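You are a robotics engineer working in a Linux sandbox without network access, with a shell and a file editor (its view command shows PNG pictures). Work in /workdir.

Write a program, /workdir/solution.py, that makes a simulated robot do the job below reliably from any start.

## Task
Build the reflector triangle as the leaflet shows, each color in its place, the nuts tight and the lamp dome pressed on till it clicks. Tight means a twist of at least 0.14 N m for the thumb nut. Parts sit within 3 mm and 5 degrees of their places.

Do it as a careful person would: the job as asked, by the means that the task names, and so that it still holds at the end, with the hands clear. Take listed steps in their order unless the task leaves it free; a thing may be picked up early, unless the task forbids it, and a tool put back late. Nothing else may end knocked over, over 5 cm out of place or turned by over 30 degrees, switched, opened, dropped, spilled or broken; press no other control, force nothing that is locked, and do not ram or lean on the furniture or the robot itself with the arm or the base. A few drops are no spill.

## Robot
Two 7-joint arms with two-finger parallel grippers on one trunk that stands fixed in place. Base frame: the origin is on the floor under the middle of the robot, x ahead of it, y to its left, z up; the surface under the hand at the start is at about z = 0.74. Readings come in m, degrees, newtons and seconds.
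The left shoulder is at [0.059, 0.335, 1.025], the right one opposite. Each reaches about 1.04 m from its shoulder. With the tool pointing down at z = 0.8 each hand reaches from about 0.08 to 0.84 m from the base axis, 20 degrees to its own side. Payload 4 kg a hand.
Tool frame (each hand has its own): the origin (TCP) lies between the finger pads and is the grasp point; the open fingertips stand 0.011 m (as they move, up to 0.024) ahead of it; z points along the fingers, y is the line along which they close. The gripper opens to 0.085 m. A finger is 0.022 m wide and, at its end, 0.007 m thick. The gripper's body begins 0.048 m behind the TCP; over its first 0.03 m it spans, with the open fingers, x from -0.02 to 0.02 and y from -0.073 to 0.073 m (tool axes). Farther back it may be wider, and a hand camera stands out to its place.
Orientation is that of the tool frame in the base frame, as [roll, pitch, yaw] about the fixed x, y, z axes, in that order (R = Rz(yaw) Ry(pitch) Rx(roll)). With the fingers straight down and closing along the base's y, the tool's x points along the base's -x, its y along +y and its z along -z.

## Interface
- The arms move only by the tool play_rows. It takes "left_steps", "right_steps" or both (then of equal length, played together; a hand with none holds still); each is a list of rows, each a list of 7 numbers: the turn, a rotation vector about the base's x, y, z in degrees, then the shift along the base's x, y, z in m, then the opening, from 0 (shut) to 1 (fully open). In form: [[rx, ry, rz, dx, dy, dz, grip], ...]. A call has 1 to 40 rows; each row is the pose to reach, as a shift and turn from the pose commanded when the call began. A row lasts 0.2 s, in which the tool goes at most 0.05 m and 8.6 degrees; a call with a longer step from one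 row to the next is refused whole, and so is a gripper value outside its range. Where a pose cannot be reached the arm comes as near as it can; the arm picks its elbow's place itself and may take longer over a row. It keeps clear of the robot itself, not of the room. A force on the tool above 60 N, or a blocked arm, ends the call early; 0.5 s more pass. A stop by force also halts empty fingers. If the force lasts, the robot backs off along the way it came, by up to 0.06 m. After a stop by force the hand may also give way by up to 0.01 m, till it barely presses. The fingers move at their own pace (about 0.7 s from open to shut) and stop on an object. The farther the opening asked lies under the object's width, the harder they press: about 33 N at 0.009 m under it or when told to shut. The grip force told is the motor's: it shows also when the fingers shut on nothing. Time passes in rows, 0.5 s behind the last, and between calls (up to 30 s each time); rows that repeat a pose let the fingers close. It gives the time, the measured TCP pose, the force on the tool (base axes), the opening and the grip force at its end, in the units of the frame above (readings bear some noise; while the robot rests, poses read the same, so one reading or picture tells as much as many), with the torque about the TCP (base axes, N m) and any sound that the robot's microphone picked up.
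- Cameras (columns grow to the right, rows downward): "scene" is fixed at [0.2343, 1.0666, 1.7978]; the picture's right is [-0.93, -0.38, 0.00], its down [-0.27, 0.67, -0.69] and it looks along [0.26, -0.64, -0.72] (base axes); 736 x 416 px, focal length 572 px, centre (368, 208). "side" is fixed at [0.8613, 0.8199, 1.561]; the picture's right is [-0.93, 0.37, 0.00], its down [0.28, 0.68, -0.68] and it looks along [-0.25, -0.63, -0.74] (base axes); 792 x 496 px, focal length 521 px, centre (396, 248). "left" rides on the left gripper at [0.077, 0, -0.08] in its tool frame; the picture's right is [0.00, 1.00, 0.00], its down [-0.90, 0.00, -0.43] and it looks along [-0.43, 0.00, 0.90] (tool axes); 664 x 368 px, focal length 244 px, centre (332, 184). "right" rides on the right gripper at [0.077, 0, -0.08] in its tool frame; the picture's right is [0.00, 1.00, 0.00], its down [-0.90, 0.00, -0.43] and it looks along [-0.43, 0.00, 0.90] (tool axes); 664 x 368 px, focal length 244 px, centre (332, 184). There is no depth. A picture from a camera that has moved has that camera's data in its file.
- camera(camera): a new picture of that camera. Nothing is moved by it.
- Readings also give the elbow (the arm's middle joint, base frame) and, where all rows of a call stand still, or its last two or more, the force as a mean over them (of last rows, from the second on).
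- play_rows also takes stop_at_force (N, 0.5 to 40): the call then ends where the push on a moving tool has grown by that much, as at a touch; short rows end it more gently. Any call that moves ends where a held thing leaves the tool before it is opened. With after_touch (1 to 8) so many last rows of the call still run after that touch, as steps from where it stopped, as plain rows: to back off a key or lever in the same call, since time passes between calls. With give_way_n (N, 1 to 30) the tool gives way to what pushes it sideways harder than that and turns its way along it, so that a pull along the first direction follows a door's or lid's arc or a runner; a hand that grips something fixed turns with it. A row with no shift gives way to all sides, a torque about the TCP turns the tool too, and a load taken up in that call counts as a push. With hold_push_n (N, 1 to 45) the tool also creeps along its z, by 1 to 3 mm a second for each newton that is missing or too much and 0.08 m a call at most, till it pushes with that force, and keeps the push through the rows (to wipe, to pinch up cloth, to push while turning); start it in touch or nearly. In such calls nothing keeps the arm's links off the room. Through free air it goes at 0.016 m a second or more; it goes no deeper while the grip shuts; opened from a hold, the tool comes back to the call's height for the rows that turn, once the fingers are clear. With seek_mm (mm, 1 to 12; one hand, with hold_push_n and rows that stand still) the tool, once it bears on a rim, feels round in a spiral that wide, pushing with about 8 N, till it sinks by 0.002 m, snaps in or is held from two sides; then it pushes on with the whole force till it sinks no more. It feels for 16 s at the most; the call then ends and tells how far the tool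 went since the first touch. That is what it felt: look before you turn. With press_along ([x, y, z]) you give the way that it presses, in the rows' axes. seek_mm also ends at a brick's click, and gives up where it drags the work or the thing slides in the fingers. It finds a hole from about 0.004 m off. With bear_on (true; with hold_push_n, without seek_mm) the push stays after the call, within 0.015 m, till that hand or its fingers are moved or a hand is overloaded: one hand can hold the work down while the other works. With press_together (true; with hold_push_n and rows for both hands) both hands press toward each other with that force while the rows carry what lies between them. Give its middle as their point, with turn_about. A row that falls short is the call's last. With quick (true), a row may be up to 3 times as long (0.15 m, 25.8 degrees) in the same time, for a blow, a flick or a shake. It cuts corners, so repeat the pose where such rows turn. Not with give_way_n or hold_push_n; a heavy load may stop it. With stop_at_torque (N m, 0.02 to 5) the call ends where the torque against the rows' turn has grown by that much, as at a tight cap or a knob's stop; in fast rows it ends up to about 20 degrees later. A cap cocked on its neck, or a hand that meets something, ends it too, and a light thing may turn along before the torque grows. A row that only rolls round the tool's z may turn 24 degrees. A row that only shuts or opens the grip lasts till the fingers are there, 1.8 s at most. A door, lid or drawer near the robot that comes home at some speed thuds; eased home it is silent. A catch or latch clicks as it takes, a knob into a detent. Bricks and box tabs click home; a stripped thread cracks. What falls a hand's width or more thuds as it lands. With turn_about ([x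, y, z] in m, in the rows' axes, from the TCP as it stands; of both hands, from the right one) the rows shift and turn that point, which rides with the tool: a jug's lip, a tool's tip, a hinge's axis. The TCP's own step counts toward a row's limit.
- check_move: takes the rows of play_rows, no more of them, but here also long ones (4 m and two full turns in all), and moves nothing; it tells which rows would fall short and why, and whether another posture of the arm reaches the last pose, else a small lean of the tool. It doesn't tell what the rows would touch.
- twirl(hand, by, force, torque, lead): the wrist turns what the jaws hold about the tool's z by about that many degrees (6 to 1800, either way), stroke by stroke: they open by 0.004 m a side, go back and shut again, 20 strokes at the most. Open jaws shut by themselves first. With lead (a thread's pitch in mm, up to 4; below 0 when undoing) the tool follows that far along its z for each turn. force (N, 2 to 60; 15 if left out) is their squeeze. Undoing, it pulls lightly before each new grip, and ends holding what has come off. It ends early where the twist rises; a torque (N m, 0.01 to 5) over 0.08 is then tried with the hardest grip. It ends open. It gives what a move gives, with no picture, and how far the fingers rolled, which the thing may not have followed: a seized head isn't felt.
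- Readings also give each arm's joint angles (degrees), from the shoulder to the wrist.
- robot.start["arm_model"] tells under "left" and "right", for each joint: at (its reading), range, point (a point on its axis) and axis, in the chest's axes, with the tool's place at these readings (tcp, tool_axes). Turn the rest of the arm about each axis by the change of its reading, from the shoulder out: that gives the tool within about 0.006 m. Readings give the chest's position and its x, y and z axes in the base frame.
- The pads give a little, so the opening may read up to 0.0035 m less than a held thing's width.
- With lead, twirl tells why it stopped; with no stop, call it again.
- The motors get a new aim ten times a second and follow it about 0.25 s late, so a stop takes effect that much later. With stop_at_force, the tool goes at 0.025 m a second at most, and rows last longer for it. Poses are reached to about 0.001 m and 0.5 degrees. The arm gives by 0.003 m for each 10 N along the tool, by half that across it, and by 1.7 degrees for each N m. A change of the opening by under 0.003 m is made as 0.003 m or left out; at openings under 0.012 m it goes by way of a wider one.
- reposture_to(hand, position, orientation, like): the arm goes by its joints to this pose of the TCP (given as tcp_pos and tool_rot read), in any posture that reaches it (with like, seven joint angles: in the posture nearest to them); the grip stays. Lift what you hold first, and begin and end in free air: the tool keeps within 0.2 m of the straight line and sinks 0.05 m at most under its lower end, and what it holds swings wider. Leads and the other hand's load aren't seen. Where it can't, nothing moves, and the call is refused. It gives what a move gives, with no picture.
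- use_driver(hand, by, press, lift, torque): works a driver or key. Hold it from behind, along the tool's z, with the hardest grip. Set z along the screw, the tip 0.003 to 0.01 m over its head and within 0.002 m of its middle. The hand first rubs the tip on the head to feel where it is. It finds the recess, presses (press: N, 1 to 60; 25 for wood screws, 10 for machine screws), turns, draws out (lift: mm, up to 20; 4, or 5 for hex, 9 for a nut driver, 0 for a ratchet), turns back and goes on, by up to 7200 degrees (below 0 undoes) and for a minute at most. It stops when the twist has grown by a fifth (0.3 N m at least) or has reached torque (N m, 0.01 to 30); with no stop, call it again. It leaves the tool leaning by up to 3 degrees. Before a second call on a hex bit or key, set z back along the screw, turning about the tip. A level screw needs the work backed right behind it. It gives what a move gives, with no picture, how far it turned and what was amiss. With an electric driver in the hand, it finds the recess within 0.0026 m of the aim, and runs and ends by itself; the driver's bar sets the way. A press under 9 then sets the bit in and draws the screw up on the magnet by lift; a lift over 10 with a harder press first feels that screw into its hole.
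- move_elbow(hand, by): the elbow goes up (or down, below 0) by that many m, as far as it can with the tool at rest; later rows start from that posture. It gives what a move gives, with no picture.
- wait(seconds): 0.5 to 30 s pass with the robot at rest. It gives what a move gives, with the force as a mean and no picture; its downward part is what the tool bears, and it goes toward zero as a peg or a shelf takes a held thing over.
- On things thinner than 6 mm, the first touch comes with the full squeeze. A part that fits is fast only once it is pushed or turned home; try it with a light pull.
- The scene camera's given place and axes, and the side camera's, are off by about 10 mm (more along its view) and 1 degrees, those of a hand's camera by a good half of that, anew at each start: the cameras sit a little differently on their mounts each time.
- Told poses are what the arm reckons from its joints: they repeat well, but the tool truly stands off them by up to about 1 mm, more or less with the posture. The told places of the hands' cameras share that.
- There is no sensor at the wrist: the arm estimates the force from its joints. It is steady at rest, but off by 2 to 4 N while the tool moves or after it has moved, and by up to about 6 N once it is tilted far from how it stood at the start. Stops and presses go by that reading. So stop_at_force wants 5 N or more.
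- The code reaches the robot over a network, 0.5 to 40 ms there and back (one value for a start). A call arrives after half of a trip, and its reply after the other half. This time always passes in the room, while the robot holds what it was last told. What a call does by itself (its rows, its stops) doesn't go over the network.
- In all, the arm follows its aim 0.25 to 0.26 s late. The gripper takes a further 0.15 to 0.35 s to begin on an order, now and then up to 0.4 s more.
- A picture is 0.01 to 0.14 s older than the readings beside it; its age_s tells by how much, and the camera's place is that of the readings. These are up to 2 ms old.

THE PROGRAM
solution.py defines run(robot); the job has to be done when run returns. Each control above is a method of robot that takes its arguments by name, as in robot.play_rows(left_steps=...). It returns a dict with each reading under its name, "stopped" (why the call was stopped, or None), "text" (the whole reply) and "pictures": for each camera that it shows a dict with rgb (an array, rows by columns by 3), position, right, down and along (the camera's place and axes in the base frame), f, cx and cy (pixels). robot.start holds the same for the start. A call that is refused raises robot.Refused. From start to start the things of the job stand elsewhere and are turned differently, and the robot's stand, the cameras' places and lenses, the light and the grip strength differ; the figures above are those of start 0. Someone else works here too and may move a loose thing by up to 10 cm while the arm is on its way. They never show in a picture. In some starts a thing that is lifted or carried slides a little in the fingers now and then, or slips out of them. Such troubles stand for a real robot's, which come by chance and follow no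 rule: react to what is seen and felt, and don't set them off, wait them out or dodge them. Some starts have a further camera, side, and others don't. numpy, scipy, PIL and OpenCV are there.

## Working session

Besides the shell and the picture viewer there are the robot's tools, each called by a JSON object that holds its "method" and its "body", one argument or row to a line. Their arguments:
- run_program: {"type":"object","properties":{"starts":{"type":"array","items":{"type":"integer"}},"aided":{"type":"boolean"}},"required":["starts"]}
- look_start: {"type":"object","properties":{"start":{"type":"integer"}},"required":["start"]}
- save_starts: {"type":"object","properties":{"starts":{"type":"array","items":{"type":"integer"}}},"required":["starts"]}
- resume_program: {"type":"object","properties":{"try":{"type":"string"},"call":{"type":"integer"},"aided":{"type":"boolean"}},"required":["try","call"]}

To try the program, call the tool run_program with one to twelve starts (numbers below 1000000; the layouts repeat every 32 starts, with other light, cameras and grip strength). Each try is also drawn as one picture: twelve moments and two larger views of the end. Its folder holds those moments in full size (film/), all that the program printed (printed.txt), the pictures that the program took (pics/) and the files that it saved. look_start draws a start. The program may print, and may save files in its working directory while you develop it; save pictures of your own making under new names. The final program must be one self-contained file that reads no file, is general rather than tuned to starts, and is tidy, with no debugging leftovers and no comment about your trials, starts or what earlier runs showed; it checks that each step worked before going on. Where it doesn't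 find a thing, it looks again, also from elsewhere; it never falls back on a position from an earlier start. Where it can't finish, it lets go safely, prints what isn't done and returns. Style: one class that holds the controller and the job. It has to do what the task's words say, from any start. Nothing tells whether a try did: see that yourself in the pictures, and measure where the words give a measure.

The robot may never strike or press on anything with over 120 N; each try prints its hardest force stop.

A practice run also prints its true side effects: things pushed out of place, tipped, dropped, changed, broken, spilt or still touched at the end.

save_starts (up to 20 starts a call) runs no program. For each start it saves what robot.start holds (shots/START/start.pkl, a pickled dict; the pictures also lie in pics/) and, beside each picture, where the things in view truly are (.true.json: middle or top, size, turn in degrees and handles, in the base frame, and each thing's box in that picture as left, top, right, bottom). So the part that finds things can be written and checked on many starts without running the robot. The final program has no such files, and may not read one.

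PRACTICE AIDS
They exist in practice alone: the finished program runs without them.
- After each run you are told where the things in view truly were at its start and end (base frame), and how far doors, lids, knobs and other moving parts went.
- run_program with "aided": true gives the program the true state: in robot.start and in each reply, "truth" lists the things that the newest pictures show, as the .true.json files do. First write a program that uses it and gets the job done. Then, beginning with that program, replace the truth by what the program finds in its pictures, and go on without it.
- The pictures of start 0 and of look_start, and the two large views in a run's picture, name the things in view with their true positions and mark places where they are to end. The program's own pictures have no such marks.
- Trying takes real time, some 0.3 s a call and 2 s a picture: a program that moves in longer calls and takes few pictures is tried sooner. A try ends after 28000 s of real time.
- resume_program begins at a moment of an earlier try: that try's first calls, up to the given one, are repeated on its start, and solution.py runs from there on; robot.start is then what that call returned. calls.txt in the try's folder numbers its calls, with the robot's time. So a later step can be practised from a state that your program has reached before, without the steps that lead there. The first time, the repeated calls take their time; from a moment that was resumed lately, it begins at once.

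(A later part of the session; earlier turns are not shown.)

{"method": "run_program", "body": {
  "starts": [257,262,133],
  "aided": true
}}

```text
start 257: the program ran to its end; ended at 1388 s after 1058 calls; force stops 0; side effects: none; picture: runs/035_start257/film.png
truly, at the start (base frame, m): back plate middle [0.606, 0.07, 0.764], turned -90.0 degrees; white round reflector middle [0.572, -0.169, 0.758], turned -90.0 degrees; red round reflector middle [0.502, -0.102, 0.758], turned -90.0 degrees; yellow round reflector middle [0.775, -0.34, 0.755], turned 80.0 degrees; red round reflector middle [0.449, -0.358, 0.749], turned 99.0 degrees; white round reflector middle [0.551, -0.4, 0.749], turned -177.0 degrees; red round reflector middle [0.698, -0.337, 0.758], turned 24.0 degrees; yellow round reflector middle [0.502, -0.169, 0.758], turned -90.0 degrees; red round reflector middle [0.572, -0.102, 0.758], turned -90.0 degrees; white round reflector middle [0.642, -0.102, 0.758], turned -90.0 degrees; red round reflector middle [0.502, -0.236, 0.758], turned -90.0 degrees; yellow round reflector middle [0.572, -0.236, 0.758], turned -90.0 degrees; red round reflector middle [0.664, -0.212, 0.758], turned 165.0 degrees; flasher unit middle [0.712, 0.205, 0.758], turned -90.0 degrees; orange face plate middle [0.529, 0.35, 0.765], turned 3.0 degrees; thumb nut middle [0.698, -0.132, 0.757], turned 169.0 degrees
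truly, at the end (base frame, m): back plate middle [0.608, 0.073, 0.764], turned -89.0 degrees; white round reflector middle [0.52, 0.172, 0.763], turned -70.0 degrees; red round reflector middle [0.522, 0.022, 0.763], turned -79.0 degrees; yellow round reflector middle [0.522, 0.072, 0.763], turned 128.0 degrees; red round reflector middle [0.651, 0.098, 0.763], turned 100.0 degrees; white round reflector middle [0.522, -0.029, 0.763], turned -136.0 degrees; red round reflector middle [0.652, 0.049, 0.763], turned 55.0 degrees; yellow round reflector middle [0.609, 0.023, 0.763], turned -49.0 degrees; red round reflector middle [0.564, 0.148, 0.763], turned -69.0 degrees; white round reflector middle [0.695, 0.074, 0.763], turned -79.0 degrees; red round reflector middle [0.521, 0.121, 0.763], turned -29.0 degrees; yellow round reflector middle [0.608, 0.123, 0.763], turned -39.0 degrees; red round reflector middle [0.566, -0.003, 0.763], turned -155.0 degrees; flasher unit middle [0.579, 0.073, 0.763], turned -109.0 degrees; orange face plate middle [0.565, 0.098, 0.768], turned 31.0 degrees; thumb nut middle [0.555, 0.114, 0.771], turned -163.0 degrees
filled 18 fast 4 clock 1388.1 real 2801 ['407s it is not clear how the yellow part lies']

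start 262: the program ran to its end; ended at 1319 s after 1048 calls; force stops 0; side effects: none; picture: runs/035_start262/film.png
truly, at the start (base frame, m): back plate middle [0.606, 0.22, 0.764], turned -90.0 degrees; white round reflector middle [0.578, -0.03, 0.758], turned 46.0 degrees; red round reflector middle [0.502, 0.048, 0.758], turned -90.0 degrees; yellow round reflector middle [0.774, -0.145, 0.756], turned -62.0 degrees; red round reflector middle [0.483, -0.196, 0.756], turned 121.0 degrees; white round reflector middle [0.558, -0.261, 0.749], turned -25.0 degrees; red round reflector middle [0.642, -0.019, 0.758], turned -90.0 degrees; yellow round reflector middle [0.502, -0.019, 0.758], turned -90.0 degrees; red round reflector middle [0.572, 0.048, 0.758], turned -90.0 degrees; white round reflector middle [0.642, 0.058, 0.758], turned -19.0 degrees; red round reflector middle [0.502, -0.086, 0.758], turned -90.0 degrees; yellow round reflector middle [0.572, -0.086, 0.758], turned -90.0 degrees; red round reflector middle [0.787, -0.067, 0.749], turned -29.0 degrees; flasher unit middle [0.712, 0.355, 0.758], turned -90.0 degrees; orange face plate middle [0.476, 0.511, 0.761], turned 79.0 degrees; thumb nut middle [0.702, 0.019, 0.757], turned -157.0 degrees
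truly, at the end (base frame, m): back plate middle [0.606, 0.226, 0.764], turned -89.0 degrees; white round reflector middle [0.518, 0.325, 0.763], turned 77.0 degrees; red round reflector middle [0.562, 0.301, 0.763], turned -49.0 degrees; yellow round reflector middle [0.52, 0.225, 0.763], turned -26.0 degrees; red round reflector middle [0.564, 0.151, 0.763], turned 107.0 degrees; white round reflector middle [0.693, 0.228, 0.763], turned 67.0 degrees; red round reflector middle [0.519, 0.275, 0.763], turned -59.0 degrees; yellow round reflector middle [0.605, 0.276, 0.763], turned -30.0 degrees; red round reflector middle [0.649, 0.252, 0.763], turned -47.0 degrees; white round reflector middle [0.521, 0.125, 0.763], turned -18.0 degrees; red round reflector middle [0.521, 0.175, 0.763], turned -90.0 degrees; yellow round reflector middle [0.607, 0.177, 0.763], turned -69.0 degrees; red round reflector middle [0.65, 0.202, 0.763], turned 42.0 degrees; flasher unit middle [0.577, 0.226, 0.763], turned -99.0 degrees; orange face plate middle [0.562, 0.25, 0.768], turned 31.0 degrees; thumb nut middle [0.553, 0.267, 0.771], turned -145.0 degrees
filled 18 fast 4 clock 1319.2 real 2704 ['396s the right arm stopped: stopped in row 3 (right hand): the held thing left the tool; t']

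start 133: the program ran to its end; ended at 1383 s after 1082 calls; force stops 0; side effects: none; picture: runs/035_start133/film.png
truly, at the start (base frame, m): back plate middle [0.656, 0.22, 0.764], turned -90.0 degrees; white round reflector middle [0.622, -0.019, 0.758], turned -90.0 degrees; red round reflector middle [0.552, 0.048, 0.758], turned -90.0 degrees; yellow round reflector middle [0.704, -0.178, 0.758], turned 169.0 degrees; red round reflector middle [0.626, -0.197, 0.755], turned 8.0 degrees; white round reflector middle [0.459, -0.22, 0.749], turned 99.0 degrees; red round reflector middle [0.823, -0.1, 0.756], turned 81.0 degrees; yellow round reflector middle [0.552, -0.019, 0.758], turned -90.0 degrees; red round reflector middle [0.622, 0.048, 0.758], turned -90.0 degrees; white round reflector middle [0.692, 0.048, 0.758], turned -90.0 degrees; red round reflector middle [0.552, -0.086, 0.758], turned -90.0 degrees; yellow round reflector middle [0.622, -0.086, 0.758], turned -90.0 degrees; red round reflector middle [0.707, -0.028, 0.758], turned -9.0 degrees; flasher unit middle [0.792, 0.428, 0.758], turned 95.0 degrees; orange face plate middle [0.597, 0.534, 0.765], turned -19.0 degrees; thumb nut middle [0.741, 0.027, 0.757], turned 0.0 degrees
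truly, at the end (base frame, m): back plate middle [0.655, 0.224, 0.764], turned -89.0 degrees; white round reflector middle [0.57, 0.122, 0.763], turned -79.0 degrees; red round reflector middle [0.569, 0.173, 0.763], turned -98.0 degrees; yellow round reflector middle [0.657, 0.175, 0.763], turned 132.0 degrees; red round reflector middle [0.699, 0.251, 0.763], turned 23.0 degrees; white round reflector middle [0.743, 0.226, 0.763], turned 140.0 degrees; red round reflector middle [0.699, 0.2, 0.763], turned 93.0 degrees; yellow round reflector middle [0.655, 0.274, 0.763], turned -59.0 degrees; red round reflector middle [0.611, 0.299, 0.763], turned -59.0 degrees; white round reflector middle [0.567, 0.323, 0.763], turned -69.0 degrees; red round reflector middle [0.614, 0.149, 0.763], turned -49.0 degrees; yellow round reflector middle [0.569, 0.223, 0.763], turned -69.0 degrees; red round reflector middle [0.569, 0.273, 0.763], turned 32.0 degrees; flasher unit middle [0.626, 0.223, 0.763], turned 76.0 degrees; orange face plate middle [0.655, 0.225, 0.768], turned -89.0 degrees; thumb nut middle [0.602, 0.265, 0.771], turned -22.0 degrees
filled 18 fast 4 clock 1382.5 real 2758 []
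```

```bash
cd /workdir && ls runs | tail -20 && grep "^X" runs/035_start*/log.txt | head -200
```

```text
030_start236
030_start252
031_start236
032_start236
033_start236
034_start256
034_start257
034_start258
034_start259
034_start260
034_start261
034_start262
034_start263
034_start267
034_start268
034_start284
034_start286
035_start133
035_start257
035_start262
runs/035_start133/log.txt:X NUT start ?
runs/035_start133/log.txt:X slow from 2140 F44.7 ?:0.17 ?:0.17 ?:0.14 ?:0.27 ?:0.27 ?:0.26 ?:0.37 ?:0.34 ?:0.39 ?:0.45 ?:0.45 ?:0.47 ?:0.35 ?:0.48 ?:0.57 open ?:0.28
runs/035_start133/log.txt:X plain ?:0.40 ?:0.35 ?:0.50 ?:0.48
runs/035_start133/log.txt:X long ?:0.21 ?:0.19
runs/035_start133/log.txt:X deep ?:0.35 ?:0.21 ?:0.28
runs/035_start133/log.txt:X twirl ? 0.2 0.0336 clock: 909.5|left_tcp_pos: [0.6754, 0.2228, 0.7962]|left_tool_rot: [179.8, 0.1, 115.7]|left_ft_force: [0.7, -0.6, -1.0]|left_mean force: [0.8, -0.61, -1.07]|left_torque: [0.07, 0.21, 0.27]|left_opening: 0.0336|left_grip_force: 0.2|left_joint angles: [34.7, 68.
runs/035_start133/log.txt:X twirl ? 0.1 0.0324 clock: 922.4|left_tcp_pos: [0.6754, 0.2239, 0.7959]|left_tool_rot: [179.4, 0.1, 114.7]|left_ft_force: [-0.3, -1.4, 0.4]|left_mean force: [-0.05, -1.29, 0.2]|left_torque: [0.12, 0.05, 0.07]|left_opening: 0.0324|left_grip_force: 0.1|left_joint angles: [34.7, 67.
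runs/035_start133/log.txt:X NUT start 100
runs/035_start133/log.txt:X slow from 2140 F44.9 117:0.11 114:0.05 110:0.18 106:0.28 101:0.25 98:0.08 94:0.18 90:0.33 86:0.37 83:0.37 79:0.47 76:0.48 73:0.68 71:0.55 71:0.40 open 71:0.16
runs/035_start133/log.txt:X plain 70:0.43 70:0.46 69:0.50 69:0.53
runs/035_start133/log.txt:X long 69:0.22 68:0.20
runs/035_start133/log.txt:X deep 68:0.46 68:0.33 68:0.52
runs/035_start133/log.txt:X twirl 67 0.1 0.0331 clock: 1120.4|left_tcp_pos: [0.6023, 0.2648, 0.7956]|left_tool_rot: [179.8, 0.2, 108.1]|left_ft_force: [0.1, -0.6, 1.3]|left_mean force: [0.41, -0.65, 1.09]|left_torque: [-0.04, 0.06, 0.1]|left_opening: 0.0331|left_grip_force: 0.1|left_joint angles: [40.0, 64.
runs/035_start133/log.txt:X twirl 66 0.1 0.0324 clock: 1127.9|left_tcp_pos: [0.6025, 0.265, 0.7958]|left_tool_rot: [-180.0, 0.1, 48.0]|left_ft_force: [-0.6, 0.1, 0.6]|left_mean force: [-0.76, 0.18, 0.08]|left_torque: [0.02, 0.07, 0.11]|left_opening: 0.0324|left_grip_force: 0.1|left_joint angles: [26.1, 50.9
runs/035_start133/log.txt:X NUT start ?
runs/035_start133/log.txt:X slow from 2140 F44.9 ?:0.12 ?:0.15 ?:0.22 ?:0.15 ?:0.19 ?:0.27 ?:0.34 ?:0.35 ?:0.37 ?:0.49 ?:0.54 ?:0.44 ?:0.58 ?:0.49 ?:0.47 open ?:0.18
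runs/035_start133/log.txt:X plain ?:0.04 ?:0.35 ?:0.27 ?:0.21
runs/035_start133/log.txt:X long ?:0.35 ?:0.33
runs/035_start133/log.txt:X deep ?:0.22 ?:0.24 ?:0.14
runs/035_start133/log.txt:X twirl ? 0.1 0.0324 clock: 1308.8|left_tcp_pos: [0.6023, 0.183, 0.7958]|left_tool_rot: [179.5, 0.2, 127.2]|left_ft_force: [-0.3, -0.8, 1.5]|left_mean force: [0.16, -0.71, 1.34]|left_torque: [0.01, 0.04, 0.22]|left_opening: 0.0324|left_grip_force: 0.1|left_joint angles: [48.1, 67.
runs/035_start133/log.txt:X twirl ? 0.0 0.0324 clock: 1325.8|left_tcp_pos: [0.6042, 0.1842, 0.7958]|left_tool_rot: [179.4, -0.3, 67.2]|left_ft_force: [-2.1, -0.2, -0.9]|left_mean force: [-2.34, -0.03, -1.18]|left_torque: [-0.06, -0.15, 0.21]|left_opening: 0.0324|left_grip_force: 0.0|left_joint angles: [32.
runs/035_start257/log.txt:X NUT start ?
runs/035_start257/log.txt:X slow from 2140 F35.7 ?:0.02 ?:0.04 ?:0.03 ?:0.09 ?:-0.01 ?:0.06 ?:0.03 ?:0.06 ?:0.18 ?:0.09 ?:0.20 ?:0.29 ?:0.35 ?:0.19 ?:0.17 open ?:-0.02
runs/035_start257/log.txt:X plain ?:0.31 ?:0.40 ?:0.39 ?:0.35
runs/035_start257/log.txt:X long ?:0.03 ?:0.02
runs/035_start257/log.txt:X deep ?:0.29 ?:0.37 ?:0.33
runs/035_start257/log.txt:X twirl ? 0.1 0.0328 clock: 899.2|left_tcp_pos: [0.6278, 0.0719, 0.7968]|left_tool_rot: [179.7, 0.0, 71.8]|left_ft_force: [-2.8, -0.3, 0.3]|left_mean force: [-2.14, -0.12, 0.1]|left_torque: [0.15, -0.53, -0.03]|left_opening: 0.0328|left_grip_force: 0.1|left_joint angles: [39.4, 58
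runs/035_start257/log.txt:X twirl ? 0.1 0.0328 clock: 916.2|left_tcp_pos: [0.627, 0.0718, 0.7973]|left_tool_rot: [179.8, -0.2, 8.0]|left_ft_force: [-1.6, -1.2, 0.5]|left_mean force: [-1.48, -1.1, 0.52]|left_torque: [0.3, -0.2, 0.06]|left_opening: 0.0328|left_grip_force: 0.1|left_joint angles: [29.9, 56.0, 
runs/035_start257/log.txt:X NUT start -171
runs/035_start257/log.txt:X slow from 2140 F36.2 -155:-0.02 -159:0.01 -163:0.08 -167:0.03 -171:0.08 -175:0.07 -178:0.21 -181:0.18 -184:0.15 -185:0.22 -188:0.30 -189:0.22 -189:0.21 -189:0.22 -189:0.05 open -189:-0.04
runs/035_start257/log.txt:X plain -190:0.31 -191:0.16 -191:0.26 -191:0.13
runs/035_start257/log.txt:X long -191:0.25 -192:0.13
runs/035_start257/log.txt:X deep -192:0.21 -192:0.17 -192:0.24
runs/035_start257/log.txt:X twirl -193 0.1 0.0328 clock: 1105.2|left_tcp_pos: [0.5555, 0.1142, 0.7962]|left_tool_rot: [179.7, 0.0, 70.2]|left_ft_force: [-2.6, -1.2, 0.9]|left_mean force: [-2.33, -1.22, 0.11]|left_torque: [0.17, -0.38, -0.05]|left_opening: 0.0328|left_grip_force: 0.1|left_joint angles: [43.5, 
runs/035_start257/log.txt:X twirl -194 0.0 0.0328 clock: 1122.0|left_tcp_pos: [0.5552, 0.114, 0.7962]|left_tool_rot: [179.6, 0.0, 11.0]|left_ft_force: [-1.3, -1.2, -0.3]|left_mean force: [-1.87, -1.2, -0.15]|left_torque: [0.18, -0.31, 0.02]|left_opening: 0.0328|left_grip_force: 0.0|left_joint angles: [29.5, 4
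runs/035_start257/log.txt:X NUT start ?
runs/035_start257/log.txt:X slow from 2140 F35.1 ?:-0.01 ?:0.07 ?:0.03 ?:0.00 ?:-0.03 ?:-0.01 ?:0.05 ?:0.14 ?:0.00 ?:0.20 ?:0.27 ?:0.30 ?:0.22 ?:0.23 ?:0.25 open ?:-0.06
runs/035_start257/log.txt:X plain ?:0.23 ?:0.25 ?:0.25 ?:0.32
runs/035_start257/log.txt:X long ?:-0.04 ?:-0.07
runs/035_start257/log.txt:X deep ?:0.23 ?:0.27 ?:0.26
runs/035_start257/log.txt:X twirl ? 0.1 0.0328 clock: 1310.8|left_tcp_pos: [0.5555, 0.0314, 0.7964]|left_tool_rot: [179.9, 0.1, 70.2]|left_ft_force: [-1.7, 0.1, 0.1]|left_mean force: [-1.42, -0.54, -0.57]|left_torque: [-0.03, -0.35, -0.11]|left_opening: 0.0328|left_grip_force: 0.1|left_joint angles: [47.7,
runs/035_start257/log.txt:X twirl ? 0.1 0.0333 clock: 1329.3|left_tcp_pos: [0.5553, 0.031, 0.7968]|left_tool_rot: [179.9, -0.1, -4.5]|left_ft_force: [-2.7, -0.1, 1.0]|left_mean force: [-2.72, -0.23, 0.89]|left_torque: [-0.02, -0.41, -0.05]|left_opening: 0.0333|left_grip_force: 0.1|left_joint angles: [34.3,
runs/035_start262/log.txt:X NUT start ?
runs/035_start262/log.txt:X slow from 2140 F28.1 ?:-0.08 ?:0.03 ?:-0.04 ?:-0.17 ?:-0.03 ?:0.08 ?:0.06 ?:0.10 ?:-0.18 ?:0.12 ?:0.26 ?:0.20 ?:0.18 ?:0.23 ?:0.19 open ?:-0.17
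runs/035_start262/log.txt:X plain ?:0.18 ?:0.08 ?:0.18 ?:0.26
runs/035_start262/log.txt:X long ?:0.21 ?:0.08
runs/035_start262/log.txt:X deep ?:0.24 ?:0.08 ?:0.19
runs/035_start262/log.txt:X twirl ? 0.1 0.0326 clock: 864.1|left_tcp_pos: [0.6247, 0.2225, 0.7975]|left_tool_rot: [179.6, -0.1, 72.2]|left_ft_force: [-0.1, 1.5, -0.9]|left_mean force: [0.37, 1.04, -1.32]|left_torque: [-0.11, -0.01, -0.08]|left_opening: 0.0326|left_grip_force: 0.1|left_joint angles: [30.9, 
runs/035_start262/log.txt:X twirl ? 0.1 0.0323 clock: 878.4|left_tcp_pos: [0.6257, 0.2228, 0.7974]|left_tool_rot: [179.8, -0.4, 44.2]|left_ft_force: [-0.1, -1.5, 0.7]|left_mean force: [0.18, -1.51, 0.45]|left_torque: [0.23, 0.09, -0.15]|left_opening: 0.0323|left_grip_force: 0.1|left_joint angles: [27.5, 52
runs/035_start262/log.txt:X NUT start -157
runs/035_start262/log.txt:X slow from 2140 F27.8 -139:-0.20 -143:-0.04 -147:-0.07 -151:0.17 -155:0.14 -159:0.00 -163:0.14 -164:0.01 -164:0.10 -164:0.03 -165:0.20 -166:0.03 -169:0.39 -172:0.18 -174:0.43 open -175:0.05
runs/035_start262/log.txt:X plain -175:0.24 -175:0.12 -175:0.15 -175:0.19
runs/035_start262/log.txt:X long -175:-0.07 -176:-0.13
runs/035_start262/log.txt:X deep -176:0.29 -176:-0.03 -176:0.19
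runs/035_start262/log.txt:X twirl -177 0.1 0.0326 clock: 1058.7|left_tcp_pos: [0.5529, 0.2645, 0.7956]|left_tool_rot: [179.8, -0.1, 72.2]|left_ft_force: [0.7, -0.3, 1.1]|left_mean force: [0.82, -0.28, 0.43]|left_torque: [-0.01, 0.29, -0.06]|left_opening: 0.0326|left_grip_force: 0.1|left_joint angles: [27.2, 4
runs/035_start262/log.txt:X twirl -177 0.1 0.0326 clock: 1073.0|left_tcp_pos: [0.5525, 0.2647, 0.7958]|left_tool_rot: [179.8, -0.4, 44.9]|left_ft_force: [0.2, -1.2, 0.3]|left_mean force: [0.41, -1.19, 0.09]|left_torque: [0.38, 0.18, -0.12]|left_opening: 0.0326|left_grip_force: 0.1|left_joint angles: [22.8, 43
runs/035_start262/log.txt:X NUT start ?
runs/035_start262/log.txt:X slow from 2140 F27.5 ?:-0.01 ?:-0.01 ?:-0.09 ?:-0.18 ?:-0.15 ?:-0.05 ?:0.07 ?:0.08 ?:0.15 ?:0.28 ?:0.20 ?:0.21 ?:0.11 ?:0.06 ?:0.13 open ?:-0.07
runs/035_start262/log.txt:X plain ?:0.13 ?:0.15 ?:0.11 ?:0.15
runs/035_start262/log.txt:X long ?:0.33 ?:0.23
runs/035_start262/log.txt:X deep ?:0.07 ?:0.17 ?:0.22
runs/035_start262/log.txt:X twirl ? 0.0 0.0323 clock: 1259.3|left_tcp_pos: [0.5534, 0.1819, 0.7973]|left_tool_rot: [179.8, -0.1, 68.0]|left_ft_force: [0.9, 0.3, 0.0]|left_mean force: [0.88, 0.5, -0.37]|left_torque: [0.12, 0.36, -0.13]|left_opening: 0.0323|left_grip_force: 0.0|left_joint angles: [37.8, 47.7
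runs/035_start262/log.txt:X twirl ? 0.0 0.0323 clock: 1265.6|left_tcp_pos: [0.5534, 0.1821, 0.7974]|left_tool_rot: [-179.8, -0.1, 8.0]|left_ft_force: [1.3, -0.8, 1.1]|left_mean force: [1.06, -0.77, 1.02]|left_torque: [0.3, 0.29, -0.1]|left_opening: 0.0323|left_grip_force: 0.0|left_joint angles: [25.6, 44.3
```

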